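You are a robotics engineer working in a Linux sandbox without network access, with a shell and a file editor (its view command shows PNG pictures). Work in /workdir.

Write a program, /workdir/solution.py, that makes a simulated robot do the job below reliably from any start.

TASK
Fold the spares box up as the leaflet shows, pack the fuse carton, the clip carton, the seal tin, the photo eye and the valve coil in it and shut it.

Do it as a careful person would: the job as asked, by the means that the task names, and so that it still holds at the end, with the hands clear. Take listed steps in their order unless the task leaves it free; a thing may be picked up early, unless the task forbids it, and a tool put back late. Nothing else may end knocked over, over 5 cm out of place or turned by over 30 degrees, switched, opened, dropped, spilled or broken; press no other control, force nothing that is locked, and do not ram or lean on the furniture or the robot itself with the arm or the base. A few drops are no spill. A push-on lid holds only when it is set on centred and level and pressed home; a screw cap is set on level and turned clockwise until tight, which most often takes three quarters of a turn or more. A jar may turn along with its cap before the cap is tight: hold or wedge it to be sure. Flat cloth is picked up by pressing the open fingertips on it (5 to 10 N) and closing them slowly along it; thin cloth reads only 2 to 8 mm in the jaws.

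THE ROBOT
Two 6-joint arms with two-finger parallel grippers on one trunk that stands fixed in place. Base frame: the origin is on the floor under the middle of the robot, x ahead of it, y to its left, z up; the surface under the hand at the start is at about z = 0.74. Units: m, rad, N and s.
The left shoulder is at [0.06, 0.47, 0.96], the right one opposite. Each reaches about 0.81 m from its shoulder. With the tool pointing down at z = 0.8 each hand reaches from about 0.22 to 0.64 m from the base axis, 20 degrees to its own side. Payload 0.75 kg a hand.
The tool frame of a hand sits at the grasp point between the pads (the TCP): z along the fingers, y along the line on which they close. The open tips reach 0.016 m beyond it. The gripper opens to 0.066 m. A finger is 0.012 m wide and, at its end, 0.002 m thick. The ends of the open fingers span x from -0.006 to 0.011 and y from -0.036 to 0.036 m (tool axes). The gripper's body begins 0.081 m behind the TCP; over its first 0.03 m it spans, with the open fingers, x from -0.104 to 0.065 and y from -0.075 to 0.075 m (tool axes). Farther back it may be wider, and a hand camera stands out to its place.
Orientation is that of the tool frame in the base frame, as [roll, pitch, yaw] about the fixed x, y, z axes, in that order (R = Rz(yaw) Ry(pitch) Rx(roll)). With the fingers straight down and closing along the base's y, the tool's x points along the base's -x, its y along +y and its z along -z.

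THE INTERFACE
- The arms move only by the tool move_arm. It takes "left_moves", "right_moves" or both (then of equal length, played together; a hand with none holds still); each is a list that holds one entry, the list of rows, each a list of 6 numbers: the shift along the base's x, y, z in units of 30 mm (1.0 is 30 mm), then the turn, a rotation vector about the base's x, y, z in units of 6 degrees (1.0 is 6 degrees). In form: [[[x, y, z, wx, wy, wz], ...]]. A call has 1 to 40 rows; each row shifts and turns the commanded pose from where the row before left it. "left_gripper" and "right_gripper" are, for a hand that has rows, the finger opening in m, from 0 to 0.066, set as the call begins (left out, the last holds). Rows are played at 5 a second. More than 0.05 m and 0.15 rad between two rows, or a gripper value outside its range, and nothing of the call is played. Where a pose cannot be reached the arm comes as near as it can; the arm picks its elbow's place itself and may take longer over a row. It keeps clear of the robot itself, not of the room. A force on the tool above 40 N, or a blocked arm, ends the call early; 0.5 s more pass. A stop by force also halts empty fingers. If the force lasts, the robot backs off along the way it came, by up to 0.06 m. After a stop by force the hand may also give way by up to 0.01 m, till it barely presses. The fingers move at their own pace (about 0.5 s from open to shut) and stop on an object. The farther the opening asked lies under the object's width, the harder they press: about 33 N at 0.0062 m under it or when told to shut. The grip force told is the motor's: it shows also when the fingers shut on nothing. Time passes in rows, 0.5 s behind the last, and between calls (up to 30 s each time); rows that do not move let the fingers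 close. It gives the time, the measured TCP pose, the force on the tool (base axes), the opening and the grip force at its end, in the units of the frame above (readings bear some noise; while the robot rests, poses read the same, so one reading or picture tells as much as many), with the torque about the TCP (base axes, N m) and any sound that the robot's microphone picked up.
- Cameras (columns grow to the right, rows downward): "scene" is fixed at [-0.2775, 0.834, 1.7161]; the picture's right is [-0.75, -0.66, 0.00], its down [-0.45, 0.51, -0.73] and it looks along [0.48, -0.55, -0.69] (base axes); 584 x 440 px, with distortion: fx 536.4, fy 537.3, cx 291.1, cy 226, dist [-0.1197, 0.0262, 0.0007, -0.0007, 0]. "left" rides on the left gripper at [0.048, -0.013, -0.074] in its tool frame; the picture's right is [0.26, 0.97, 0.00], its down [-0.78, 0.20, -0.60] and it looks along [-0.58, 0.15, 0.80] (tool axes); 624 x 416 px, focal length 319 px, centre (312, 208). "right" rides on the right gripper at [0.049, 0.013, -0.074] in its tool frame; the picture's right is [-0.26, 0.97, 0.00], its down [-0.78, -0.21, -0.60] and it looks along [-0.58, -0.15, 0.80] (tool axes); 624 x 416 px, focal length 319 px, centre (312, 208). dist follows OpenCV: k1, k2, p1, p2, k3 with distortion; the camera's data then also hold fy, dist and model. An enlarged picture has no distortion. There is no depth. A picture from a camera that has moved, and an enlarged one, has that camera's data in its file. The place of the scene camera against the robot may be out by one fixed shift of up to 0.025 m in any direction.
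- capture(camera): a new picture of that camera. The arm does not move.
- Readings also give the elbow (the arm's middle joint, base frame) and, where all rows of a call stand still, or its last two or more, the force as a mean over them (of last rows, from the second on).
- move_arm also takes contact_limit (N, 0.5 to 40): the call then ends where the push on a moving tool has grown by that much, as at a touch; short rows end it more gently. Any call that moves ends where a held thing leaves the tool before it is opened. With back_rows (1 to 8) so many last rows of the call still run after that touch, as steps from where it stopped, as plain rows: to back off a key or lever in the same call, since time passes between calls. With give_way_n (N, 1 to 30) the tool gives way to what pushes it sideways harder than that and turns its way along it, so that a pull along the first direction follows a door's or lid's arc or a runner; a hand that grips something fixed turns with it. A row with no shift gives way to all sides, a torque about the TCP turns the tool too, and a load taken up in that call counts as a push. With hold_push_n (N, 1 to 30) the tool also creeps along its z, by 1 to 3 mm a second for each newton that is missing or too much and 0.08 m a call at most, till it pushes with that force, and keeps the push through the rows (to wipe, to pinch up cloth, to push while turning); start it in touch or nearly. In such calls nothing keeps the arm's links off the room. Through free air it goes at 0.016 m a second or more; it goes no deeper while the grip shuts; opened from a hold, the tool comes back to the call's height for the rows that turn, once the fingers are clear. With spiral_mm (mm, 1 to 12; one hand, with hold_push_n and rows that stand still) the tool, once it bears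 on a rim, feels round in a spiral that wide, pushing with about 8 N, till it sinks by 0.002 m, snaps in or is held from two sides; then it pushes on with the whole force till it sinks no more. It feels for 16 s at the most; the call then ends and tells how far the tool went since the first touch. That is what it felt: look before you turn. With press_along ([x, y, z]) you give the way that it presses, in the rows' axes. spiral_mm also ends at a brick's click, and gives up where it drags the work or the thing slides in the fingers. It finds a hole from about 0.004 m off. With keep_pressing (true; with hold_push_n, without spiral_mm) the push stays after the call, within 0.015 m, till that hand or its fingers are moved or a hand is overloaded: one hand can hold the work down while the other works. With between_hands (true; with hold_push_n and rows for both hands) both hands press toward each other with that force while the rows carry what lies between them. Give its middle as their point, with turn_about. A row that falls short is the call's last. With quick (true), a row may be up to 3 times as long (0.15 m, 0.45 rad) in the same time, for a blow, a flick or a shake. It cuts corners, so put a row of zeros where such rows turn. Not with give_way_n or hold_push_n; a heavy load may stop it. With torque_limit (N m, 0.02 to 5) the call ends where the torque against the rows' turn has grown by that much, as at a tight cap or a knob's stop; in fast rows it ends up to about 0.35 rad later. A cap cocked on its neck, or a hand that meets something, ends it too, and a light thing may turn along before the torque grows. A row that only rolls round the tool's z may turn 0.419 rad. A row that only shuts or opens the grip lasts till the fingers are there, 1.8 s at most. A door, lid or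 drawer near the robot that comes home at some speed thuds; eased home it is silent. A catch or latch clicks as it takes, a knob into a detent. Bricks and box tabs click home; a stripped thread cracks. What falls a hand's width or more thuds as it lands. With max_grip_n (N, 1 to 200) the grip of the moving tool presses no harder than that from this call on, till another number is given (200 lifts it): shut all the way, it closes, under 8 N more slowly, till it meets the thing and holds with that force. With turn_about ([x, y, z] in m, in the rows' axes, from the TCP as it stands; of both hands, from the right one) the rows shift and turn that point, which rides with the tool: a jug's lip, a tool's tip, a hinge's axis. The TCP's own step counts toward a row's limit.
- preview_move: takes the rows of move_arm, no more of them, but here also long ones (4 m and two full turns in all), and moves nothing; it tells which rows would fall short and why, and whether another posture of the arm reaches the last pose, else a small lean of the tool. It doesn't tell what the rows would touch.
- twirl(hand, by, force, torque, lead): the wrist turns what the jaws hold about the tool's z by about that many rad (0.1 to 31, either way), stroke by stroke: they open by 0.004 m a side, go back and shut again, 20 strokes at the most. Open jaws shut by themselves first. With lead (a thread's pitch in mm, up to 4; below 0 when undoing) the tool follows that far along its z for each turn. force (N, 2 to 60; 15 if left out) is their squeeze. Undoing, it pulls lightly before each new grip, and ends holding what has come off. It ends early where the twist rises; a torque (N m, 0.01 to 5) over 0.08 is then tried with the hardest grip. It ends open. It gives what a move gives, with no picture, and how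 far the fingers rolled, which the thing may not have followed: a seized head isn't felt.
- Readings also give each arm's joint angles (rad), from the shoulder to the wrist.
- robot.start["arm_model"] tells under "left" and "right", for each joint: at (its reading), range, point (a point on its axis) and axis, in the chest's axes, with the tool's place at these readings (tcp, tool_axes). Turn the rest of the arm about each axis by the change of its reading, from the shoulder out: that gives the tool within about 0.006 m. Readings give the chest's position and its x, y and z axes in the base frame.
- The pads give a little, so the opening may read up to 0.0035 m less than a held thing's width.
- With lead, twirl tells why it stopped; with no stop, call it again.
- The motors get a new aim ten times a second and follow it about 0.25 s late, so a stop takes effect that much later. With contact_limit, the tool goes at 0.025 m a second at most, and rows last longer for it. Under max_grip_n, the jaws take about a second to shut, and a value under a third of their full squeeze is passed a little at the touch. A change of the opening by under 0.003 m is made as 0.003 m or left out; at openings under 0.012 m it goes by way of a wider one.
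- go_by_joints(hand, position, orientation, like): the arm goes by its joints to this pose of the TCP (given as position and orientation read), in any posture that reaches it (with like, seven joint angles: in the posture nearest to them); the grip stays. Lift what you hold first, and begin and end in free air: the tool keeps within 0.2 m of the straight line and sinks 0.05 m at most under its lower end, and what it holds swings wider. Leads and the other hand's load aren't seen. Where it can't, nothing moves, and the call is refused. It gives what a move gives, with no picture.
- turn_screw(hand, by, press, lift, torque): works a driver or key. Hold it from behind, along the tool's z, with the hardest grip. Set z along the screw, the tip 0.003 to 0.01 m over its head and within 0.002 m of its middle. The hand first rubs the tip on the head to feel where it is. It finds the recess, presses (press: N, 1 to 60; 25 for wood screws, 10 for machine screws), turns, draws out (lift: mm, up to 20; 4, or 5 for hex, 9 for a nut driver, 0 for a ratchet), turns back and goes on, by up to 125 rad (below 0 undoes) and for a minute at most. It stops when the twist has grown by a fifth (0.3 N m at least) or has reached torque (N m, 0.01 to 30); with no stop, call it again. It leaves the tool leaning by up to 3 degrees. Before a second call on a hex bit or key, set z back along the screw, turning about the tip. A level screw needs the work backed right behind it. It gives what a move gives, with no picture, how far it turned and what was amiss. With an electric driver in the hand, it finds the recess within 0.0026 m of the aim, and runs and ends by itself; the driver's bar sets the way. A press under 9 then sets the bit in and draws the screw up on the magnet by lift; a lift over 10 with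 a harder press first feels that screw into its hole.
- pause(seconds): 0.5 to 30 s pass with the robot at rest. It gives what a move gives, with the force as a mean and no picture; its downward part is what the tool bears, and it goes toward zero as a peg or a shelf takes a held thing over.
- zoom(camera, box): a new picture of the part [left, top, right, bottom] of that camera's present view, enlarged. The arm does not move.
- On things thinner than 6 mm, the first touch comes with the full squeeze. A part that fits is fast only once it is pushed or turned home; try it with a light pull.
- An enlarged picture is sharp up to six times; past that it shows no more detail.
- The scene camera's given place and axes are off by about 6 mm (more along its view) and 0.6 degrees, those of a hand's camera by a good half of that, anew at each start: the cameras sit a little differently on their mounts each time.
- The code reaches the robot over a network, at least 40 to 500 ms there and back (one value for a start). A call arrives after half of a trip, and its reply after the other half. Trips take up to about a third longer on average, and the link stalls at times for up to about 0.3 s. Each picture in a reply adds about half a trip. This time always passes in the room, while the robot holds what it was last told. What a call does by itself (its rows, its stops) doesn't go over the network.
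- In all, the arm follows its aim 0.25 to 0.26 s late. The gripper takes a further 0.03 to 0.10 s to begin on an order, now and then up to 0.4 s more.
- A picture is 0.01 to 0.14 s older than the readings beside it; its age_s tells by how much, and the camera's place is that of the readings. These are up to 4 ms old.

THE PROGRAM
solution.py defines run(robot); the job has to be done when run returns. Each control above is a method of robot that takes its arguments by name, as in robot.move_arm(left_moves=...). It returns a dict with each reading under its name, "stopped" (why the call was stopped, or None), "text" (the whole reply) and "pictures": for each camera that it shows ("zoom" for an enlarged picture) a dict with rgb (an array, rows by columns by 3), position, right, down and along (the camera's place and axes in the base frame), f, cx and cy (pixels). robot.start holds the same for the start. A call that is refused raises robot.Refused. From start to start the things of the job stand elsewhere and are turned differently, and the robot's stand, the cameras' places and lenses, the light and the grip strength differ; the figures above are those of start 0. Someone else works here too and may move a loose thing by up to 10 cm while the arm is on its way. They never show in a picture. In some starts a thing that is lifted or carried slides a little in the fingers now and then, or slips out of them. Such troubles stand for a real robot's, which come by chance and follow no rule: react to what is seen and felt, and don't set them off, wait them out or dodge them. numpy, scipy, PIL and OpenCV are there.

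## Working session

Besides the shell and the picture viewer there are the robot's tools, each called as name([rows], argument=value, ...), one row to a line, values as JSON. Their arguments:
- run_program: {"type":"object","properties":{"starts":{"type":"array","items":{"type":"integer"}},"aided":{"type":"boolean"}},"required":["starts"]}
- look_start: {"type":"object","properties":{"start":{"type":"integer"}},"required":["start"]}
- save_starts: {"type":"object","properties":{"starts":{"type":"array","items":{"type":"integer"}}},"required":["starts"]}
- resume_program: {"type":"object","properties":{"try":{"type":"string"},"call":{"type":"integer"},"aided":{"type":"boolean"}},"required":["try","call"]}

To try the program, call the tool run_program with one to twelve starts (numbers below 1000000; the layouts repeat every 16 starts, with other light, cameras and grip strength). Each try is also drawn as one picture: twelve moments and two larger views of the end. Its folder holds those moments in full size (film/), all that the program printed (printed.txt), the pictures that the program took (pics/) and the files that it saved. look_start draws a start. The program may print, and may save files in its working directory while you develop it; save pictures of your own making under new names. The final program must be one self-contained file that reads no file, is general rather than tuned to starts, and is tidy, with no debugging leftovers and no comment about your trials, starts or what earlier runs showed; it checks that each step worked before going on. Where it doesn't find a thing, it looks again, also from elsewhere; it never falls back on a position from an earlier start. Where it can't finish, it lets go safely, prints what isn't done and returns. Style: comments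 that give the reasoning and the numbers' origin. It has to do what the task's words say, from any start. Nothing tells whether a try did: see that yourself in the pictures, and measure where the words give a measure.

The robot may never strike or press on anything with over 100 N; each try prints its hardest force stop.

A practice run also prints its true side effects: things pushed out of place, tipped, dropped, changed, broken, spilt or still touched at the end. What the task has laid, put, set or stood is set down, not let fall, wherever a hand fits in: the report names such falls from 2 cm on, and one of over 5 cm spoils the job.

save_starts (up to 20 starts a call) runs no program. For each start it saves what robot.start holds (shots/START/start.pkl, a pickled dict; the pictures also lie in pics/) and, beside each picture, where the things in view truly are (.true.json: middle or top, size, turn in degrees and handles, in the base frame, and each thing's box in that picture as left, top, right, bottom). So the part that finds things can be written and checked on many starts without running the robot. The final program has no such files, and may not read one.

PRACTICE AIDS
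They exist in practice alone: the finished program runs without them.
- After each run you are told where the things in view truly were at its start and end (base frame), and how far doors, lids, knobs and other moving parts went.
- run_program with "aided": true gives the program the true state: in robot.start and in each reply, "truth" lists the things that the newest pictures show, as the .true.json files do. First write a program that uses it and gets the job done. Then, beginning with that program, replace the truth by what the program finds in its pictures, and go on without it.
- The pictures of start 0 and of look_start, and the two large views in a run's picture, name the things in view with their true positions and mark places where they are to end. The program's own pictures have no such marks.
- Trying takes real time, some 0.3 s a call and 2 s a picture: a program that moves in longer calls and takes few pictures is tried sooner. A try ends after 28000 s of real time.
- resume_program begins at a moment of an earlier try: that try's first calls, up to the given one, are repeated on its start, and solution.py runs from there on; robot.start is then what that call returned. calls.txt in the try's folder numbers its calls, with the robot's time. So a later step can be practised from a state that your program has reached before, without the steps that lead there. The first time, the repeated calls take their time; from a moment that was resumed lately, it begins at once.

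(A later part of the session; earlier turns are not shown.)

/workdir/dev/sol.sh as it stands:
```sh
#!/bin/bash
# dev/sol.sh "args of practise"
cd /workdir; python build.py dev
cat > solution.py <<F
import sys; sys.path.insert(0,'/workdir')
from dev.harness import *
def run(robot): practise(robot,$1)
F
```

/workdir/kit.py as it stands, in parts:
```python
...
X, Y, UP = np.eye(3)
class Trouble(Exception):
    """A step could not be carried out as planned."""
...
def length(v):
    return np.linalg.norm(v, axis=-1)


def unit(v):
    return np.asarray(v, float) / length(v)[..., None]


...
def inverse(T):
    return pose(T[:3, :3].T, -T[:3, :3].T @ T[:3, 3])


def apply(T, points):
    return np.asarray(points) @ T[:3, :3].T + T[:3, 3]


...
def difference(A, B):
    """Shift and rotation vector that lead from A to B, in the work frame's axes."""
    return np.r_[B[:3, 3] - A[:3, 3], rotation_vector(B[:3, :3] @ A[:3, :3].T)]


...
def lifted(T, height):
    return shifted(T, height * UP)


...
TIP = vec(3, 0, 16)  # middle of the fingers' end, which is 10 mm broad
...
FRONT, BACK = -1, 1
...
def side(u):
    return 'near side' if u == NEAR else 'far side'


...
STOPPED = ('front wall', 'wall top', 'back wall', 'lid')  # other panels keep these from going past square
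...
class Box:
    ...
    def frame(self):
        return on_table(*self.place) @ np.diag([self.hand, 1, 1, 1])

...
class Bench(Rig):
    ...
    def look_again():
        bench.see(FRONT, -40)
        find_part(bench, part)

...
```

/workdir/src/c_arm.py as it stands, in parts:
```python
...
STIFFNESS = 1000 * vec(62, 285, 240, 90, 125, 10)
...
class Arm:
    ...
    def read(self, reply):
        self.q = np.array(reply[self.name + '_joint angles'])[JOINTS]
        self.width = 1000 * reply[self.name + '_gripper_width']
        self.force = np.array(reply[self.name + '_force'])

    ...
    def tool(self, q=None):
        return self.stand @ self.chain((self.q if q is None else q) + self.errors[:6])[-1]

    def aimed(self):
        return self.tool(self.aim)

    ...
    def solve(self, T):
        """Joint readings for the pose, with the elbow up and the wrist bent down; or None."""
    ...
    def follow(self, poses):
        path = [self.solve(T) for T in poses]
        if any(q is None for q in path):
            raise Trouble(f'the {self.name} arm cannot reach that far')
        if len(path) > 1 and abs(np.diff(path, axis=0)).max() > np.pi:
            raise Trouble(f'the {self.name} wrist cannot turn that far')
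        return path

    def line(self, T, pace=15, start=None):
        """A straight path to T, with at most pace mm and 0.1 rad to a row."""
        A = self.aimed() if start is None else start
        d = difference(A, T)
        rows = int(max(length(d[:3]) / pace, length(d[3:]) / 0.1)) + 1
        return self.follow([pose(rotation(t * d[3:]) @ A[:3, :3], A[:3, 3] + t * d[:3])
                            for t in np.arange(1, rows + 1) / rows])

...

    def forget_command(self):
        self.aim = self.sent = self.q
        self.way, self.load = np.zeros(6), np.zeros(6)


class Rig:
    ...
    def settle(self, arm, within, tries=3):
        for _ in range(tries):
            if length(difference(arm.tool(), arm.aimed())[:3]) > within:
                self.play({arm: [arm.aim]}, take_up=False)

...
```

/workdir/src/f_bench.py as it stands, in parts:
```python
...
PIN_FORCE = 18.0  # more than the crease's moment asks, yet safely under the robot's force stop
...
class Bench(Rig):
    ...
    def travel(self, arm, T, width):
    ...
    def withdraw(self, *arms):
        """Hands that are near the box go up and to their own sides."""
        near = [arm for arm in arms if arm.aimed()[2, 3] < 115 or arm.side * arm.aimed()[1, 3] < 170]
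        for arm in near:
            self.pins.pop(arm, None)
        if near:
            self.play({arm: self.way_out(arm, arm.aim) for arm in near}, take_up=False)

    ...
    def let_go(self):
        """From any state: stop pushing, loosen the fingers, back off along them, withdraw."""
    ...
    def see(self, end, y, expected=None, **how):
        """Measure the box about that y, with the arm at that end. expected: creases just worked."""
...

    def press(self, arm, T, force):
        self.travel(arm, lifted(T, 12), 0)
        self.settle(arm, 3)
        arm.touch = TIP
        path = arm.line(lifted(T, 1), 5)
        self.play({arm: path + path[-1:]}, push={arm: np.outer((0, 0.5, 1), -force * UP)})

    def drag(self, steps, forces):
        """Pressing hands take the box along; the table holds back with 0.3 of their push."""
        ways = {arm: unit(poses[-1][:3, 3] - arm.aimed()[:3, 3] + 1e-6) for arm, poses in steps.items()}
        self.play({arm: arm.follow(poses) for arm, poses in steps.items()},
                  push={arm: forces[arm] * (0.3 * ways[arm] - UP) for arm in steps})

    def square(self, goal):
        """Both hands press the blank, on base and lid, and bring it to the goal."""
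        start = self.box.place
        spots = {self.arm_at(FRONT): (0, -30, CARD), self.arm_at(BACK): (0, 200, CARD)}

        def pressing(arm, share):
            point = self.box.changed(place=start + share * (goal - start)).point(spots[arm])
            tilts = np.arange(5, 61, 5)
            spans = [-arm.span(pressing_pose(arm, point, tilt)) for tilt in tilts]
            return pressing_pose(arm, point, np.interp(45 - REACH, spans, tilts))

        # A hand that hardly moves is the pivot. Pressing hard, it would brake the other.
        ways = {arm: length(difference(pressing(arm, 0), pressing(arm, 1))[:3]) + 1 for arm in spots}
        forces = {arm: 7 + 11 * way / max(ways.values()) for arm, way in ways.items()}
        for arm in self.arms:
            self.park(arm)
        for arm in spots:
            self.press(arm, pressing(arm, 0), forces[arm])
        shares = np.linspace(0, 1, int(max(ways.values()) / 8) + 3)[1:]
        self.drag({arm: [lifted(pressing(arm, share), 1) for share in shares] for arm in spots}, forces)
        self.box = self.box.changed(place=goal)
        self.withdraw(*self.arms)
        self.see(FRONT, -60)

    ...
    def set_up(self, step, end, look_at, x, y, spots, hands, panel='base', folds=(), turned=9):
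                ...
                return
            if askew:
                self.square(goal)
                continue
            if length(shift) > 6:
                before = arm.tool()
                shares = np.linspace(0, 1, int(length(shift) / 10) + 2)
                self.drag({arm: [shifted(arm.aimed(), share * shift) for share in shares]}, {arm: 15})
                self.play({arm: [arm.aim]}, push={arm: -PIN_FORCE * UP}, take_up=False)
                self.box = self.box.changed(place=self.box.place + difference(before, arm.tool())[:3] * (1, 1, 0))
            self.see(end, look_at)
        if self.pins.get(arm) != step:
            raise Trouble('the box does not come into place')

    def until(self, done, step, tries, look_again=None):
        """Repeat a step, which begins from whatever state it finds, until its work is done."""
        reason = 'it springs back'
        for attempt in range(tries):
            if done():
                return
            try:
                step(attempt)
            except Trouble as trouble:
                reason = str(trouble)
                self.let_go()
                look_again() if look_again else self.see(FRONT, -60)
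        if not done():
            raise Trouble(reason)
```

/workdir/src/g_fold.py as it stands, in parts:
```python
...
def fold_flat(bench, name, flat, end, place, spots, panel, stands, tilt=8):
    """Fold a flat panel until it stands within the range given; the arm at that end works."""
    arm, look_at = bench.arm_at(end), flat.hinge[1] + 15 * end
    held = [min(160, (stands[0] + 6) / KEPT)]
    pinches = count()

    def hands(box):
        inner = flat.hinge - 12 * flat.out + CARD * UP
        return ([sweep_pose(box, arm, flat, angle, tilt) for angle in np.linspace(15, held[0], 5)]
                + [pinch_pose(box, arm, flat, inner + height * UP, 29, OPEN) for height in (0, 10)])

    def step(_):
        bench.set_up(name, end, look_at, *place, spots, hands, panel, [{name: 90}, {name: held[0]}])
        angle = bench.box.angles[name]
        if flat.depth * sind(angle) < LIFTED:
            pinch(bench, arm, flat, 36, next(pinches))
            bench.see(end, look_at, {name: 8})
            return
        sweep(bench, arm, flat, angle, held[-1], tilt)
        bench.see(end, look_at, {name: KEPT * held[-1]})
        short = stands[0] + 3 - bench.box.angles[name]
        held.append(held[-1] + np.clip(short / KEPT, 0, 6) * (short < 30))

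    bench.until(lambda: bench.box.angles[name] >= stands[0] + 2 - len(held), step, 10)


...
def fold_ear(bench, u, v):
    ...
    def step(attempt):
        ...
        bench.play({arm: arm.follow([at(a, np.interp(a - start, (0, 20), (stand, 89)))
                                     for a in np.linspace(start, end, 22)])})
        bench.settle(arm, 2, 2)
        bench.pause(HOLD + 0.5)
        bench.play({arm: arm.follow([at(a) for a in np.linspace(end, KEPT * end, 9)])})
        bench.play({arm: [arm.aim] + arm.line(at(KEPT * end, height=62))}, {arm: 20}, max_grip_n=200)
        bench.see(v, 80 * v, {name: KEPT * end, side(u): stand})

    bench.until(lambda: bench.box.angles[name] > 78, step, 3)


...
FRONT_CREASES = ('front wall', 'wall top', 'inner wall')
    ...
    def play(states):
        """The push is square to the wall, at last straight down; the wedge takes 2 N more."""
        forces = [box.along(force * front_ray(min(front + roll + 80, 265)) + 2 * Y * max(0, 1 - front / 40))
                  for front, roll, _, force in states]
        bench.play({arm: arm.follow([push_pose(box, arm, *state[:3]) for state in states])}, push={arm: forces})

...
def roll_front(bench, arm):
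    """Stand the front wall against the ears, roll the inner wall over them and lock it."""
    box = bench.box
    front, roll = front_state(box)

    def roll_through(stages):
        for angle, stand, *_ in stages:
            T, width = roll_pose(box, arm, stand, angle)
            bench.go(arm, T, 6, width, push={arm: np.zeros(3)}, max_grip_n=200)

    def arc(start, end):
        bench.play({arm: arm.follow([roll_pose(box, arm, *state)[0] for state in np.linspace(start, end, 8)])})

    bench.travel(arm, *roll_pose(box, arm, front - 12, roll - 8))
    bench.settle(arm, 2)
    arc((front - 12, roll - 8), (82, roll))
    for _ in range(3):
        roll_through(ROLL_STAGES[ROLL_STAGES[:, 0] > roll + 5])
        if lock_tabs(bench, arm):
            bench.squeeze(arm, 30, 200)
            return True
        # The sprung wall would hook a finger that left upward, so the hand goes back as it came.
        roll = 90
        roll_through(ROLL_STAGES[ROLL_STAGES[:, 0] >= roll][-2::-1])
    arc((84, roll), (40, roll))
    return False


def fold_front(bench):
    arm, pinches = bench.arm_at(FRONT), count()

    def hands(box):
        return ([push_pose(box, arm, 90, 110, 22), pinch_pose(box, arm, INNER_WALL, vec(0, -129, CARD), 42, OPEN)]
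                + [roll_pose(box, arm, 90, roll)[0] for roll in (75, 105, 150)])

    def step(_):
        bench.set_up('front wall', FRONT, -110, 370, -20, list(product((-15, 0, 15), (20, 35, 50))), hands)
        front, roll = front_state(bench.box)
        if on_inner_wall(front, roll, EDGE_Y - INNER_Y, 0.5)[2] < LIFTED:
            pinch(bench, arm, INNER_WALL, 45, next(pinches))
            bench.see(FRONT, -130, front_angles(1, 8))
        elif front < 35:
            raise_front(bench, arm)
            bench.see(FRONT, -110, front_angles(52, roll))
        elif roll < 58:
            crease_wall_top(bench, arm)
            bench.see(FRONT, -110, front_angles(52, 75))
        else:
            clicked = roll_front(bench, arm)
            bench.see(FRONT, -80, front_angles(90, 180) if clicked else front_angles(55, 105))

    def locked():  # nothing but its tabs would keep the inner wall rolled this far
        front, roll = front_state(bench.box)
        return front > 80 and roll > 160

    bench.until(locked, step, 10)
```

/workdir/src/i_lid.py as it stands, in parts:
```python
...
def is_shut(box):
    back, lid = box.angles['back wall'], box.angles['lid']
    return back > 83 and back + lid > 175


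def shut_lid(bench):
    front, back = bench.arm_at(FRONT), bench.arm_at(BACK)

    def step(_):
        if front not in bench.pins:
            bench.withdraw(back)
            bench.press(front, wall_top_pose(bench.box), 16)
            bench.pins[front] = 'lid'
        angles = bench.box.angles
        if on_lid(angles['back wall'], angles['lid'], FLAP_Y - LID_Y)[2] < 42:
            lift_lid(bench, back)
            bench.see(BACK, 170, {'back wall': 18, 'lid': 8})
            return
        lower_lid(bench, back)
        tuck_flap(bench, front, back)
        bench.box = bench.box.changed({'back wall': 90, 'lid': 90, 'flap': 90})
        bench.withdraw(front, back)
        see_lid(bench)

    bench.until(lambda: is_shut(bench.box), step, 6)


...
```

```bash
cd /workdir && cat src/e_sight.py
```

```text
# ------------------------------------------------------------------------------------- sight
# Only the hand cameras are used: they share the errors of the arms that carry them.

GOOD_SHARE = 0.65  # of an outline that has to match; the rest may lie in shade or before other things
Sighting = namedtuple('Sighting', 'arm q camera covariance share')


class View:
    """A hand camera's picture, with the table's colour taken as neutral."""

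    def __init__(self, picture, arm, tint=None):
        self.arm, self.q, self.camera = arm, arm.q, arm.camera()
        self.f, self.centre = picture['f'], vec(picture['cx'], picture['cy']) - 0.5
        rgb = cv2.GaussianBlur(picture['rgb'].astype(np.float32), (0, 0), 0.7) + 4
        self.size = vec(rgb.shape[1], rgb.shape[0])
        self.tint = table_tint(rgb) if tint is None else tint
        rgb = rgb / self.tint
        self.rgb = rgb / np.percentile(rgb.mean(axis=2), 70)  # the camera sets its own exposure
        self.light = np.log(self.rgb.mean(axis=2))
        self.warmth = np.log(rgb[..., 0] / rgb[..., 2])  # 0 on the table and 0.5 on card, even in shade

    def project(self, points):
        """Pixels of points given in the camera's frame."""
        return self.centre + self.f * points[..., :2] / np.maximum(points[..., 2:], 1)

    def rays(self, pixels):
        return np.concatenate([(pixels - self.centre) / self.f, np.ones_like(pixels[..., :1])], axis=-1)

    def ground(self, pixels, height=0):
        """Where the pixels' rays meet a level at that height."""
        rays = self.rays(pixels) @ self.camera[:3, :3].T
        return self.camera[:3, 3] + rays * (height - self.camera[2, 3]) / np.minimum(rays[..., 2:], -0.01)

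    def sample(self, pixels):
        """Warmth and light at the pixels, and whether they show card or table.

        What is dark is the robot and tells nothing, nor does what lies off the picture.
        """
        at = np.moveaxis(pixels, -1, 0)[::-1]
        warmth = map_coordinates(self.warmth, at, order=1)
        light = map_coordinates(self.light, at, order=1, cval=-9)
        # Light thrown back by the card warms the black fingers a little, and shaded card far more.
        card = (warmth > 0.22 - 0.17 * np.minimum(light, 0)) & (warmth < 1.0) & (light > -1.7)
        return warmth, light, card, (warmth < 0.17) & (light > -0.7)


def table_tint(rgb):
    """The colour of the table: the largest bright thing in view that has next to no colour."""
    pixels = rgb[::4, ::4].reshape(-1, 3)
    pixels = pixels[pixels.mean(axis=1) > np.median(pixels.mean(axis=1))]
    warmth = np.log(pixels[:, 0] / pixels[:, 2])
    tint = np.median(pixels[warmth < np.percentile(warmth, 15) + 0.08], axis=0)
    return tint / tint.mean()


def rim_points():
    """Panel number, place and outward normal of points 7 mm apart on all rims."""
    rows = []
    for k, panel in enumerate(PANELS.values()):
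        for a, b, normal in rims(panel.outline):
            n = int(length(b - a) / 7)
            rows += [(k, *(a + (b - a) * (i + 0.5) / n), CARD / 2, *normal, 0) for i in range(n)]
    rows = np.array(rows)
    return rows[:, 0].astype(int), rows[:, 1:4], rows[:, 4:]


RIM_PANEL, RIM_POINT, RIM_NORMAL = rim_points()
# Each panel as the planes that bound it: normal and distance.
FACES = [np.array([(0, 0, 1, CARD), (0, 0, -1, 0)] + [(*n, 0, n @ a) for a, _, n in rims(panel.outline)])
         for panel in PANELS.values()]


def seen_frames(box, camera):
    return inverse(camera) @ np.array(list(box.frames().values()))


def card_depth(frames, rays):
    """How far ahead of the camera each ray first meets card; infinite where it does not."""
    depth = np.full(len(rays), np.inf)
    for T, faces in zip(frames, FACES):
        normals = T[:3, :3] @ faces[:, :3].T
        slopes = rays @ normals
        crossings = (faces[:, 3] + T[:3, 3] @ normals) / np.where(slopes == 0, 1e-9, slopes)
        enter = np.where(slopes < 0, crossings, 0).max(axis=1)
        leave = np.where(slopes >= 0, crossings, np.inf).min(axis=1)
        depth = np.where(enter < leave, np.minimum(depth, enter), depth)
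    return depth


class Edges:
    """The rims that a view should show: against the table (outline) or against farther card."""

    def __init__(self, view, frames):
        R, origin = frames[RIM_PANEL, :3, :3], frames[RIM_PANEL, :3, 3]
        middle = np.einsum('nij,nj->ni', R, RIM_POINT) + origin
        outward = np.einsum('nij,nj->ni', R, RIM_NORMAL)
        # Of a rim's two corners, the one counts where a face in view meets a hidden one.
        corner = -CARD / 2 * np.sign((middle * R[:, :, 2]).sum(axis=1) * (middle * outward).sum(axis=1))
        points = middle + corner[:, None] * R[:, :, 2]
        pixels = view.project(points)
        normals = unit((view.project(points + np.cross(outward, R[:, :, 2])) - pixels)[:, ::-1] * (1, -1) + 1e-9)
        normals *= np.sign((normals * (pixels - view.project(middle - outward))).sum(axis=1))[:, None]
        keep = np.flatnonzero((points[:, 2] > 40) & (abs(pixels - view.centre) < view.size / 2 - 4).all(axis=1))
        inside, outside = (card_depth(frames, view.rays(pixels[keep] + step * normals[keep])) - points[keep, 2]
                           for step in (-0.5, 3))
        shown = (inside > -5) & (outside > 10)
        keep = keep[shown]
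        self.view, self.panels, self.outline = view, RIM_PANEL[keep], np.isinf(outside[shown])
        self.points = RIM_POINT[keep] + corner[keep, None] * UP
        self.pixels, self.normals = pixels[keep], normals[keep]

    def moved(self, frames):
        """How many pixels outward the edges would lie with the panels at these frames."""
        T = frames[self.panels]
        points = np.einsum('nij,nj->ni', T[:, :3, :3], self.points) + T[:, :3, 3]
        return ((self.view.project(points) - self.pixels) * self.normals).sum(axis=1)

    def match(self, reach):
        """Offset and strength (0 to 1) of the picture's best edge within reach of each point.

        The third result tells which points are not hidden by the robot.
        """
        steps = np.arange(-reach - 4, reach + 5)
        warmth, light, card, table = self.view.sample(
            self.pixels[:, None] + steps[:, None] * self.normals[:, None])
        outline = (warmth[:, 2:-4] - warmth[:, 4:-2]) / 0.15 * (card[:, :-6] & table[:, 6:])
        shading = abs(light[:, 2:-4] - light[:, 4:-2]) / 0.12 * (card[:, :-6] & card[:, 6:])
        edge = np.where(self.outline[:, None], outline, shading)
        k = 1 + np.argmax(edge[:, 1:-1] * (1 - 0.5 * (steps[4:-4] / reach) ** 2), axis=1)
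        before, peak, after = (edge[np.arange(len(k)), k + i] for i in (-1, 0, 1))
        between = np.clip((after - before) / np.maximum(4 * peak - 2 * before - 2 * after, 1e-6), -1, 1)
        known = (card | table)[:, [reach, reach + 8]].all(axis=1)
        return steps[k + 3] + between, np.clip(peak, 0, 1) ** 2, known

    def agreement(self):
        """For each point in plain view, how well the picture bears it out (0 to 1)."""
        offsets, strength, known = self.match(3)
        return (strength / (1 + (offsets / 2.5) ** 4))[known], self.outline[known]


def fit_edges(view, model, x, expected, spread, reaches):
    """The parameters for which the model's edges lie on the picture's, and their covariance.

    model(x) gives the panels' frames as the camera sees them. Edges are sought ever nearer.
    """
    for reach in reaches:
        edges = Edges(view, model(x))
        offsets, strength, _ = edges.match(reach)
        J = jacobian(lambda x: edges.moved(model(x)), x, spread / 1000)
        step, noise = np.zeros(len(x)), reach / 5
        for _ in range(6):
            # Neighbouring points err together, so eight of them count as one.
            weights = strength / (noise ** 2 + (offsets - J @ step) ** 2) / 8
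            certainty = J.T @ (J * weights[:, None]) + np.diag(spread ** -2.0)
            step = np.linalg.solve(certainty, J.T @ (weights * offsets) - (x - expected) / spread ** 2)
        x = x + step
    return x, np.linalg.inv(certainty)


def outline_share(view, frames):
    """How much of the outline in view lies where it should; nothing if too little is in view."""
    agreement, outline = Edges(view, frames).agreement()
    return agreement[outline].mean() if outline.sum() >= 25 else 0


def sight_blank(view, box):
    """Where the camera truly is against the flat blank."""
    def model(x):
        return seen_frames(box, view.camera @ nudge(x))

    x, covariance = fit_edges(view, model, np.zeros(6), 0, np.repeat((15, 0.06), 3), (40, 40, 24, 12, 6, 3, 2))
    camera = inverse(on_table(*box.place)) @ view.camera @ nudge(x)
    return Sighting(view.arm, view.q, camera, covariance, outline_share(view, model(x)))


def measure_box(view, box, unsure=()):
    """The box as the view shows it, starting from the expected one; or None.

    Creases that were folded before may have crept by 2 degrees. The unsure ones, just worked
    on, may stand anywhere. The calibrated camera is good to 0.5 mm and 0.1 degrees.
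    """
    names = [name for name in HINGES if name in unsure or box.angles[name]]
    expected = np.r_[np.zeros(6), box.place, [box.angles[name] for name in names]]
    spread = np.r_[np.repeat((0.5, 0.002), 3), 20, 20, 0.1, [15 if name in unsure else 2 for name in names]]

    def shape(x):
        return box.changed(dict(zip(names, x[9:])), x[6:9])

    def model(x):
        return seen_frames(shape(x), view.camera @ nudge(x[:6]))

    pixels = np.mgrid[:view.size[0]:6, :view.size[1]:6].reshape(2, -1).T
    _, _, card, table = view.sample(pixels)

    def score(x, k, angle):
        """Print on the card makes edges too, so it also counts what the shape would cover."""
        frames = model(np.r_[x[:k], angle, x[k + 1:]])
        covered = np.isfinite(card_depth(frames, view.rays(pixels)))
        return ((Edges(view, frames).agreement()[0] - 0.4).sum() - abs(angle - expected[k]) / 20
                + card[covered].sum() - 2 * table[covered].sum())

    x, _ = fit_edges(view, model, expected, expected, spread, (30, 16, 8, 4))
    for name in unsure:
        k = 9 + names.index(name)
        most = 93 if name in STOPPED else expected[k] + 40
        x[k] = max([min(x[k], most), *np.arange(0, most, 3)], key=lambda angle: score(x, k, angle))
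    x, _ = fit_edges(view, model, x, expected, spread, (5, 3, 3))
    return shape(x) if outline_share(view, model(x)) > GOOD_SHARE else None


def search_box(view, box, yaws):
    """Where a box of this shape may lie, best guess first, one for each yaw.

    The picture is laid onto the table in 4 mm cells and compared with the box's outline.
    """
    cell, corner = 4, vec(-200, -800)
    grid = corner + cell * np.indices((300, 400)).transpose(1, 2, 0)
    _, _, card, table = view.sample(view.project(apply(inverse(view.camera), np.dstack([grid, 0 * grid[..., 0]]))))
    evidence = card.astype(np.float32) - table
    lens, guesses = view.camera[:3, 3], []
    for yaw in yaws:
        shape = np.zeros((181, 181), np.uint8)
        for name, T in box.changed(place=(*box.place[:2], yaw)).frames().items():
            points = apply(T, POINTS[name])
            points = lens + (points - lens) * lens[2] / np.maximum(lens[2] - points[:, 2:], 50)
            cells = np.rint((points[:, :2] - box.place[:2]) / cell).astype(np.int32) + 90
            cv2.fillConvexPoly(shape, cv2.convexHull(cells[:, ::-1].copy()), 1)
        pattern = 2 * shape.astype(np.float32) - cv2.dilate(shape, np.ones((13, 13)))  # card, ringed by table
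        scores = cv2.matchTemplate(evidence, pattern, cv2.TM_CCORR)
        best = vec(*np.unravel_index(scores.argmax(), scores.shape))
        guesses.append((scores.max(), (*(corner + cell * (best + 90)), yaw)))
    return [place for _, place in sorted(guesses, reverse=True)]


# What an arm's calibration may be out by: joint offsets (the wrist's are the large ones),
# then shift and turn of its stand, then shift and turn of its camera.
ERROR_SPREAD = np.r_[0.012, 0.012, 0.012, 0.05, 0.05, 0.012, np.repeat((7, 0.008, 3, 0.007), 3)]


def calibration_views(arm, box, number):
    """Joint readings for views of the blank that tell most about the arm's errors."""
    random, candidates = np.random.default_rng(0), []
    for _ in range(5000):
        target = box.point((random.uniform(-90, 90), random.uniform(-140, 260), 0))
        heading = angle_about(UP, X, target - arm.shoulder) + random.uniform(-1.5, 1.5)
        R = rotation(heading * UP) @ rotation(random.uniform(2.4, np.pi) * Y) @ rotation(random.uniform(-3, 3) * UP)
        lens = pose(R) @ arm.eye
        T = pose(R, target - random.uniform(220, 340) * lens[:3, 2] - lens[:3, 3])
        steep, free = lens[2, 2] < -0.65, T[2, 3] > 100 and 270 < T[0, 3] < box.place[0] + 50
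        if steep and free and arm.ease(T) > 5:
            candidates.append(arm.solve(T))
        if len(candidates) == 70:
            break
    errors = arm.errors

    def slopes(q):
        def change(errors):
            arm.calibrate(errors)
            return twist(inverse(camera) @ arm.camera(q)) / np.repeat((1.5, 0.004), 3)

        arm.calibrate(errors)
        camera = arm.camera(q)
        return jacobian(change, errors, ERROR_SPREAD / 1000)

    gains = [J.T @ J for J in map(slopes, candidates)]
    arm.calibrate(errors)
    certainty, chosen = np.diag(ERROR_SPREAD ** -2), []
    for _ in range(min(number, len(candidates))):
        k = np.argmax([np.linalg.slogdet(certainty + gain)[1] for gain in gains])
        certainty = certainty + gains.pop(k)
        chosen.append(candidates.pop(k))
    return sorted(chosen, key=lambda q: q[5])


def adjust(arms, sightings, place):
    """Calibrate the arms so that all sightings of the blank agree.

    Returns where the blank lies, and by how many standard deviations each sighting is off.
    """
    floor = np.diag(np.repeat((0.5, 0.0015), 3) ** 2)  # what no calibration explains: flex, reading steps
    scales = [np.linalg.cholesky(np.linalg.inv(s.covariance + floor)).T for s in sightings]
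    spread = np.r_[ERROR_SPREAD, ERROR_SPREAD, 100, 100, 0.3]

    def misfit(x):
        for arm, errors in zip(arms, (x[:18], x[18:36])):
            arm.calibrate(errors)
        blank = on_table(*x[36:])
        return np.concatenate([(x - np.r_[np.zeros(36), place]) / spread] + [
            scale @ twist(inverse(blank @ s.camera) @ s.arm.camera(s.q)) for s, scale in zip(sightings, scales)])

    x = least_squares(misfit, np.r_[arms[0].errors, arms[1].errors, place],
                      loss='soft_l1', f_scale=2, x_scale=spread, ftol=1e-4).x
    return x[36:], length(misfit(x)[39:].reshape(-1, 6))


# The parts in the task's order. Size: of the coloured body, without plug or pins. Hue: in
# degrees, None for black. Slot: x and row in the box. Three narrow parts share the right row
# and two broad ones the left, which leaves room for a finger on both sides of each.
Part = namedtuple('Part', 'name size hue slot')
RED, ORANGE, GREEN, BLUE = 0, 23, 135, 220
PARTS = [Part('fuse carton', (56, 36, 20), RED, (0, -1)),
         Part('clip carton', (60, 40, 20), BLUE, (32, 1)),
         Part('seal tin', (47, 47, 18), GREEN, (-32, 1)),
         Part('photo eye', (44, 30, 20), ORANGE, (48, -1)),
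         Part('valve coil', (36, 30, 21), None, (-48, -1))]
Lie = namedtuple('Lie', 'pose size')  # the pose's origin is under the part's middle, x along it
AROUND = np.array([(cosd(a), sind(a)) for a in range(0, 360, 15)])


def is_round(size):
    return size[0] == size[1]


def corners(size):
    outline = AROUND if is_round(size) else product((-1, 1), repeat=2)
    return np.array([(x / 2, y / 2, z) for x, y in outline for z in (0, 1)]) * size


def colour_mask(view, hue):
    hues, saturation, value = cv2.split(cv2.cvtColor(view.rgb.astype(np.float32), cv2.COLOR_RGB2HSV))

    def near(hue, spread):
        return (abs((hues - hue + 180) % 360 - 180) < spread) & (saturation > 0.23) & (value > 0.1)

    if hue is None:
        return (value < 0.55) & (saturation * value < 0.12)
    if hue != ORANGE:
        return near(hue, 11 if hue == RED else 30)
    # The nearer a pixel comes to the card's hue of 31, the stronger its colour has to be.
    # Where red blurs into card it makes orange, too.
    return (near(hue, 11) & (saturation * value * (31 - hues) > 2.4)
            & (cv2.dilate(near(RED, 11).astype(np.uint8), np.ones((5, 5))) == 0))


def measure_part(view, part):
    """How the part lies, from the blob of its colour whose hull fits its shape; or None."""
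    mask = cv2.morphologyEx(colour_mask(view, part.hue).astype(np.uint8), cv2.MORPH_CLOSE, np.ones((3, 3)))
    to_camera, (long, broad, high) = inverse(view.camera), part.size
    best, lie = 1.8, None  # a blurred edge is off by up to 1 mm; a partly hidden part by more
    for contour in cv2.findContours(mask, cv2.RETR_EXTERNAL, cv2.CHAIN_APPROX_SIMPLE)[0]:
        hull = cv2.convexHull(contour)[:, 0].astype(float)
        middle = view.ground((hull.min(axis=0) + hull.max(axis=0)) / 2, high / 2)
        pixel = apply(to_camera, middle)[2] / view.f
        extent = np.ptp(hull, axis=0).max() * pixel
        within_reach = 170 < middle[0] < 760 and abs(middle[1]) < 660
        if not (within_reach and 0.8 * broad < extent < 2.2 * long and 0 < hull.min() and (hull < view.size - 1).all()):
            continue
        support = (hull @ AROUND.T).max(axis=0) + 0.5  # the hull joins the pixels' middles
        # A part that has fallen may lie on its side; that has to fit clearly better.
        for size, handicap in ((part.size, 0), ((long, high, broad), 0.5)):
            def misfit(x, points=corners(size)):
                pixels = view.project(apply(to_camera @ on_table(*x), points))
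                return ((pixels @ AROUND.T).max(axis=0) - support) * pixel

            for yaw in (0, 0.8, 1.6, 2.4):
                x = least_squares(misfit, (*middle[:2], yaw), x_scale=(1, 1, 0.05), ftol=1e-3, max_nfev=15).x
                error = np.sqrt(np.mean(misfit(x) ** 2)) + handicap
                if error < best:
                    best, lie = error, Lie(on_table(*x), size)
    return lie
```

```bash
cd /workdir && python - <<'E'
p='src/c_arm.py'; s=open(p).read()
s=s.replace('''    def forget_command(self):''','''    def spring(self, shift):
        """The force that it takes to bend the arm by that shift of its fingertips."""
        levers = self.levers(self.q, TIP)
        return np.linalg.solve(levers.T @ (levers / STIFFNESS[:, None]), shift)

    def trim_press(self, force):
        """The sag changes with the posture, and with it a press. Friction blurs its reading by 8 N."""
        excess = self.force[2] - force
        if excess < -8 or excess > 12:
            change = self.levers(self.q, TIP) @ ((excess - 3 * np.sign(excess)) * UP) / STIFFNESS
            self.bias, self.sent = self.bias + change, self.sent + change
            return True
        return False

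    def forget_command(self):''')
open(p,'w').write(s)
p='src/f_bench.py'; s=open(p).read()
a=s.index('    def press(self');b=s.index('    def square(')
s=s[:a]+'''    def press(self, arm, T, force):
        self.travel(arm, lifted(T, 12), 0)
        self.settle(arm, 3)
        arm.touch = TIP
        path = arm.line(lifted(T, 1), 5)
        self.play({arm: path + path[-1:]}, push={arm: np.outer((0, 0.5, 1), -force * UP)})
        if arm.trim_press(force):
            self.bear_down(arm, force)

    def bear_down(self, arm, force):
        for _ in range(2):
            self.play({arm: [arm.aim]}, push={arm: -force * UP}, take_up=False)
            if not arm.trim_press(force):
                return

    def drag(self, steps, forces):
        """Pressing hands take the box along in short legs, and pull harder where they lag.

        The table holds back with 0.3 of their press, and a fingertip would slip at twice that.
        """
        pulls = {arm: 0.3 * forces[arm] * unit(poses[-1][:3, 3] - arm.aimed()[:3, 3] + 1e-6) * (1, 1, 0)
                 for arm, poses in steps.items()}
        rows = max(map(len, steps.values()))
        for k in range(0, rows + 15, 5):
            self.play({arm: arm.follow(poses[k:k + 5] or poses[-1:]) for arm, poses in steps.items()},
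                      push={arm: pulls[arm] - forces[arm] * UP for arm in steps}, take_up=k == 0)
            lags = {arm: difference(arm.tool(), arm.aimed())[:3] * (1, 1, 0) for arm in steps}
            if k + 5 >= rows and max(map(length, lags.values())) < 4:
                return
            for arm, lag in lags.items():
                arm.trim_press(forces[arm])
                pull = pulls[arm] + 0.6 * arm.spring(lag) * (1, 1, 0)
                pulls[arm] = pull * min(1, 0.6 * forces[arm] / length(pull))

'''+s[b:]
s=s.replace("self.play({arm: [arm.aim]}, push={arm: -PIN_FORCE * UP}, take_up=False)\n                self.box","self.bear_down(arm, PIN_FORCE)\n                self.box")
s=s.replace("""            self.see(end, look_at)
        if self.pins.get(arm) != step:""","""            self.see(end, look_at)
            tip = apply(inverse(self.box.frame()) @ arm.tool(), TIP)
            if length(tip[:2] - spots).min() > 18:  # the box has slid from under the fingers
                self.withdraw(arm)
        if self.pins.get(arm) != step:""")
s=s.replace("""        for _ in range(3):
            askew""","""        for _ in range(5):
            askew""")
a=s.index('    def until(')
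s=s[:a]+'''    def until(self, done, step, tries, look_again):
        """Repeat a step, which begins from whatever state it finds, until its work is done."""
        reason = 'it springs back'
        for attempt in range(tries):
            if done():
                return
            try:
                step(attempt)
            except Trouble as trouble:
                reason = str(trouble)
                self.let_go()
                look_again()
        if not done():
            raise Trouble(reason)

    def recheck(self, end, y, *names):
        """For until(): a look that takes these creases as unknown."""
        return lambda: self.see(end, y, {name: self.box.angles[name] for name in names})
'''
open(p,'w').write(s)
p='src/e_sight.py'; s=open(p).read()
s=s.replace("most = 93 if name in STOPPED else expected[k] + 40","most = 93 if name in STOPPED else max(100, expected[k] + 40)")
open(p,'w').write(s)
p='src/g_fold.py'; s=open(p).read()
s=s.replace("len(held), step, 10)","len(held), step, 10, bench.recheck(end, look_at, name))")
s=s.replace("> 78, step, 3)","> 78, step, 4, bench.recheck(v, 80 * v, name, side(u)))")
s=s.replace("bench.until(locked, step, 10)","bench.until(locked, step, 10, bench.recheck(FRONT, -100, *FRONT_CREASES))")
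open(p,'w').write(s)
p='src/i_lid.py'; s=open(p).read()
s=s.replace("is_shut(bench.box), step, 6)","is_shut(bench.box), step, 6, bench.recheck(BACK, 100, 'back wall', 'lid'))")
open(p,'w').write(s)
E
dev/sol.sh "scene=False,cap=220"; (timeout 500 python dev/fake.py 13 | tail -8 | cut -c1-200) & (timeout 500 python dev/fake.py 4 | tail -8 | cut -c1-200); wait
```

```text
  !! 102 clear the work area pick_up>travel leaflet? 556.8
  !! 105 clear the work area move_part>pick_up leaflet? 579.2
  !! 108 clear the work area put_aside>move_part leaflet? 596.0
  !! 434 crease the far wing fold_flat>pinch hands -2.8
real 14 s calls 0:60 1:57 2:56 3:41 4:25 5:11 6:24 7:11 8:81 9:44 10:40 11:40 12:15 13:23 14:24 15:23 16:21 17:23 18:40 19:10 total 669
sim 1219 s, cpu 14.3 s
  !! 154 clear the work area pick_up>travel leaflet? 559.7
  !! 157 clear the work area move_part>pick_up leaflet? 579.7
  !! 160 clear the work area put_aside>move_part leaflet? 606.5
real 15 s calls 0:60 1:109 2:56 3:41 4:24 5:11 6:24 7:11 8:81 9:44 10:40 11:40 12:15 13:22 14:23 15:23 16:21 17:24 18:39 19:10 total 718
sim 1310 s, cpu 15.3 s
```

run_program(starts=[1,3,4,5,6,7,9,10,11,12,14,15], aided=true)

```text
start 1: the program ran to its end; ended at 1148 s after 665 calls; force stops 21, the hardest at 54 N; side effects: none; picture: runs/070_start1/film.png
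truly, at the start (base frame, m): spares box middle [0.402, 0.022, 0.741], turned -9.0 degrees; fuse carton middle [0.576, -0.222, 0.75], turned 39.0 degrees; spares box inside top [0.402, 0.024, 0.743], turned -9.0 degrees; clip carton middle [0.417, 0.423, 0.75], turned -179.0 degrees; seal tin middle [0.424, -0.301, 0.749], turned 16.0 degrees; photo eye middle [0.284, -0.235, 0.75], turned -31.0 degrees; valve coil middle [0.559, 0.389, 0.751], turned 42.0 degrees; spares box back wall middle [0.419, 0.129, 0.741], turned to -0.0 degrees (shut 90.0, open 0.0); spares box lid middle [0.434, 0.231, 0.741], turned to 0.0 degrees (shut 90.0, open 0.0); spares box left back ear middle [0.297, 0.147, 0.741], turned to 0.0 degrees (shut 90.0, open 0.0); spares box left lid wing middle [0.323, 0.251, 0.741], turned to 0.0 degrees (shut 90.0, open 0.0); spares box left side middle [0.28, 0.041, 0.741], turned to 0.0 degrees (shut 90.0, open 0.0); spares box right back ear middle [0.54, 0.11, 0.741], turned to 0.0 degrees (shut 90.0, open 0.0); spares box lid flap middle [0.449, 0.328, 0.741], turned to 0.0 degrees (shut 90.0, open 0.0); spares box right lid wing middle [0.546, 0.217, 0.741], turned to 0.0 degrees (shut 90.0, open 0.0); spares box left front ear middle [0.264, -0.066, 0.741], turned to -0.0 degrees (shut 90.0, open 0.0)
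truly, at the end (base frame, m): spares box middle [0.385, -0.023, 0.742], turned -4.0 degrees; fuse carton middle [0.4, -0.465, 0.75], turned 30.0 degrees; spares box inside top [0.385, -0.021, 0.743], turned -4.0 degrees; clip carton middle [0.506, 0.428, 0.75], turned 178.0 degrees; seal tin middle [0.398, -0.371, 0.749], turned -91.0 degrees; photo eye middle [0.49, -0.37, 0.75], turned -2.0 degrees; valve coil middle [0.559, 0.389, 0.751], turned 42.0 degrees; spares box lid flap middle [0.406, 0.286, 0.742], turned to 0.2 degrees (shut 90.0, open 0.0); spares box inner wall middle [0.378, -0.123, 0.811], turned to 13.3 degrees (shut 90.0, open 0.0); spares box wall top middle [0.377, -0.137, 0.786], turned to 57.7 degrees (shut 90.0, open 0.0); spares box left lid wing middle [0.287, 0.199, 0.742], turned to 0.1 degrees (shut 90.0, open 0.0); spares box lid middle [0.399, 0.188, 0.742], turned to -0.0 degrees (shut 90.0, open 0.0); spares box front wall middle [0.378, -0.121, 0.762], turned to 50.1 degrees (shut 90.0, open 0.0); spares box left front ear middle [0.312, -0.096, 0.768], turned to 89.6 degrees (shut 90.0, open 0.0); spares box right front ear middle [0.448, -0.105, 0.77], turned to 91.4 degrees (shut 90.0, open 0.0); spares box right lid wing middle [0.512, 0.184, 0.742], turned to 0.1 degrees (shut 90.0, open 0.0)
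truly, parts that move: spares box back wall turns from 90 (shut) to 0 (open) degrees: -0 at the start, -1.5 to 3.1 on the way, 0 at the end; spares box lid turns from 90 (shut) to 0 (open) degrees: 0 at the start, -0.4 to 0.4 on the way, -0 at the end; spares box left back ear turns from 90 (shut) to 0 (open) degrees: 0 at the start, -43.1 to 152.2 on the way, 87.5 at the end; spares box left lid wing turns from 90 (shut) to 0 (open) degrees: 0 at the start, 0 to 0.1 on the way, 0.1 at the end; spares box left side turns from 90 (shut) to 0 (open) degrees: 0 at the start, 0 to 151.1 on the way, 89.1 at the end; spares box right back ear turns from 90 (shut) to 0 (open) degrees: 0 at the start, -25.5 to 150.9 on the way, 86.2 at the end; spares box lid flap turns from 90 (shut) to 0 (open) degrees: 0 at the start, 0 to 0.2 on the way, 0.2 at the end; spares box right lid wing turns from 90 (shut) to 0 (open) degrees: 0 at the start, 0 to 0.1 on the way, 0.1 at the end
CRASH 8 raise and lock the front wall ip_n=200)
    ~~~~~~~~~^^^^^^^^^^^^^^^^^^^^^^^^^^^^^^^^^^^^^^^^^^^^^^^^^^^^^^^^^^
  File "/workdir/kit.py", line 441, in play
    stopped = self.order(orders, grip or {}, options)
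  File "/workdir/kit.py", line 424, in order
    stopped = self.send(poses, grip, options)
  File "/workdir/kit.py", line 413, in send
    stopped = self.note(self.robot.move_arm(**moves, **widths, **options))['stopped']
                        ~~~~~~~~~~~~~~~~~~~^^^^^^^^^^^^^^^^^^^^^^^^^^^^^^
  File "/workdir/dev/harness.py", line 12, in g
    if S['n']>S.get('cap',1e9): S['cap']=1e9; raise RuntimeError('call cap')
                                              ^^^^^^^^^^^^^^^^^^^^^^^^^^^^^^
RuntimeError: call cap

real 1471 s calls 0:60 1:125 2:82 3:46 4:38 5:14 6:55 7:16 total 657

start 3: the program ran to its end; ended at 2533 s after 1382 calls; force stops 5, the hardest at 43 N; side effects: none; picture: runs/070_start3/film.png
truly, at the start (base frame, m): spares box middle [0.371, 0.032, 0.741], turned -3.0 degrees; fuse carton middle [0.254, -0.302, 0.75], turned 14.0 degrees; spares box inside top [0.371, 0.034, 0.743], turned -3.0 degrees; clip carton middle [0.547, 0.413, 0.75], turned -56.0 degrees; seal tin middle [0.543, -0.212, 0.749], turned 110.0 degrees; photo eye middle [0.42, -0.261, 0.75], turned -46.0 degrees; valve coil middle [0.414, 0.388, 0.751], turned -31.0 degrees; spares box wall top middle [0.364, -0.106, 0.741], turned to -0.0 degrees (shut 90.0, open 0.0); spares box inner wall middle [0.362, -0.135, 0.741], turned to -0.0 degrees (shut 90.0, open 0.0); spares box front wall middle [0.365, -0.076, 0.741], turned to -0.0 degrees (shut 90.0, open 0.0); spares box lid middle [0.383, 0.243, 0.741], turned to 0.0 degrees (shut 90.0, open 0.0); spares box back wall middle [0.377, 0.14, 0.741], turned to -0.0 degrees (shut 90.0, open 0.0); spares box left front ear middle [0.243, -0.068, 0.741], turned to -0.0 degrees (shut 90.0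, open 0.0); spares box left lid wing middle [0.27, 0.253, 0.741], turned to 0.0 degrees (shut 90.0, open 0.0); spares box left back ear middle [0.254, 0.146, 0.741], turned to 0.0 degrees (shut 90.0, open 0.0); spares box right lid wing middle [0.495, 0.241, 0.741], turned to 0.0 degrees (shut 90.0, open 0.0)
truly, at the end (base frame, m): spares box middle [0.378, 0.011, 0.741], turned -1.0 degrees; spares box back wall middle [0.38, 0.094, 0.768], turned to 87.7 degrees (shut 90.0, open 0.0); spares box wall top middle [0.377, -0.068, 0.795], turned to 89.4 degrees (shut 90.0, open 0.0); spares box front wall middle [0.377, -0.071, 0.768], turned to 89.5 degrees (shut 90.0, open 0.0); spares box left front ear middle [0.31, -0.066, 0.767], turned to 89.6 degrees (shut 90.0, open 0.0); spares box right back ear middle [0.494, 0.111, 0.768], turned to -36.2 degrees (shut 90.0, open 0.0); spares box inner wall middle [0.377, -0.064, 0.768], turned to 90.2 degrees (shut 90.0, open 0.0); spares box lid flap middle [0.377, -0.059, 0.768], turned to 85.5 degrees (shut 90.0, open 0.0); spares box lid middle [0.378, 0.018, 0.792], turned to 93.9 degrees (shut 90.0, open 0.0); spares box left lid wing middle [0.286, 0.017, 0.772], turned to 90.0 degrees (shut 90.0, open 0.0)
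truly, parts that move: spares box wall top turns from 90 (shut) to 0 (open) degrees: -0 at the start, -0.1 to 98.5 on the way, 89.4 at the end; spares box inner wall turns from 90 (shut) to 0 (open) degrees: -0 at the start, -0.2 to 109.3 on the way, 90.2 at the end; spares box front wall turns from 90 (shut) to 0 (open) degrees: -0 at the start, -0.1 to 90.7 on the way, 89.5 at the end; spares box lid turns from 90 (shut) to 0 (open) degrees: 0 at the start, -0.2 to 94.4 on the way, 93.9 at the end; spares box back wall turns from 90 (shut) to 0 (open) degrees: -0 at the start, -1.7 to 90.6 on the way, 87.7 at the end; spares box left front ear turns from 90 (shut) to 0 (open) degrees: -0 at the start, -29.5 to 150.8 on the way, 89.6 at the end; spares box left lid wing turns from 90 (shut) to 0 (open) degrees: 0 at the start, 0 to 161.4 on the way, 90 at the end; spares box left back ear turns from 90 (shut) to 0 (open) degrees: 0 at the start, -29.5 to 151.1 on the way, 89.5 at the end
real 3135 s calls 0:61 1:148 2:174 3:78 4:104 5:85 6:30 7:13 8:133 9:82 10:104 11:41 12:31 13:34 14:27 15:50 16:29 17:34 18:104 19:10 total 1372

start 4: the program ran to its end; ended at 424 s after 203 calls; force stops 0; side effects: none; picture: runs/070_start4/film.png
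truly, at the start (base frame, m): spares box middle [0.411, 0.049, 0.741], turned -155.0 degrees; fuse carton middle [0.3, -0.329, 0.75], turned -172.0 degrees; spares box inside top [0.412, 0.048, 0.743], turned -155.0 degrees; clip carton middle [0.599, 0.202, 0.75], turned -163.0 degrees; seal tin middle [0.333, -0.481, 0.749], turned 68.0 degrees; photo eye middle [0.373, -0.324, 0.75], turned 76.0 degrees; valve coil middle [0.391, 0.302, 0.751], turned -29.0 degrees; spares box right lid wing middle [0.399, -0.193, 0.741], turned to 0.0 degrees (shut 90.0, open 0.0); spares box lid flap middle [0.541, -0.232, 0.741], turned to 0.0 degrees (shut 90.0, open 0.0); spares box lid middle [0.5, -0.142, 0.741], turned to 0.0 degrees (shut 90.0, open 0.0); spares box right back ear middle [0.345, -0.1, 0.741], turned to 0.0 degrees (shut 90.0, open 0.0); spares box right front ear middle [0.254, 0.095, 0.741], turned to -0.0 degrees (shut 90.0, open 0.0); spares box back wall middle [0.457, -0.049, 0.741], turned to -0.0 degrees (shut 90.0, open 0.0); spares box right side middle [0.299, -0.002, 0.741], turned to 0.0 degrees (shut 90.0, open 0.0); spares box front wall middle [0.366, 0.148, 0.741], turned to -0.0 degrees (shut 90.0, open 0.0); spares box wall top middle [0.353, 0.175, 0.741], turned to -0.0 degrees (shut 90.0, open 0.0)
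truly, at the end (base frame, m): spares box middle [0.411, 0.049, 0.741], turned -155.0 degrees; fuse carton middle [0.399, -0.432, 0.75], turned -151.0 degrees; spares box inside top [0.412, 0.048, 0.743], turned -155.0 degrees; clip carton middle [0.599, 0.202, 0.75], turned -163.0 degrees; seal tin middle [0.333, -0.481, 0.749], turned 68.0 degrees; photo eye middle [0.486, -0.431, 0.75], turned 30.0 degrees; valve coil middle [0.397, 0.369, 0.751], turned 179.0 degrees; spares box inner wall middle [0.341, 0.202, 0.741], turned to -0.0 degrees (shut 90.0, open 0.0); spares box right lid wing middle [0.399, -0.193, 0.741], turned to 0.0 degrees (shut 90.0, open 0.0); spares box wall top middle [0.353, 0.175, 0.741], turned to -0.0 degrees (shut 90.0, open 0.0); spares box left front ear middle [0.478, 0.199, 0.741], turned to -0.0 degrees (shut 90.0, open 0.0); spares box front wall middle [0.366, 0.148, 0.741], turned to -0.0 degrees (shut 90.0, open 0.0); spares box lid flap middle [0.541, -0.232, 0.741], turned to 0.0 degrees (shut 90.0, open 0.0); spares box right back ear middle [0.345, -0.1, 0.741], turned to 0.0 degrees (shut 90.0, open 0.0); spares box lid middle [0.5, -0.142, 0.741], turned to 0.0 degrees (shut 90.0, open 0.0); spares box right front ear middle [0.254, 0.095, 0.741], turned to -0.0 degrees (shut 90.0, open 0.0)
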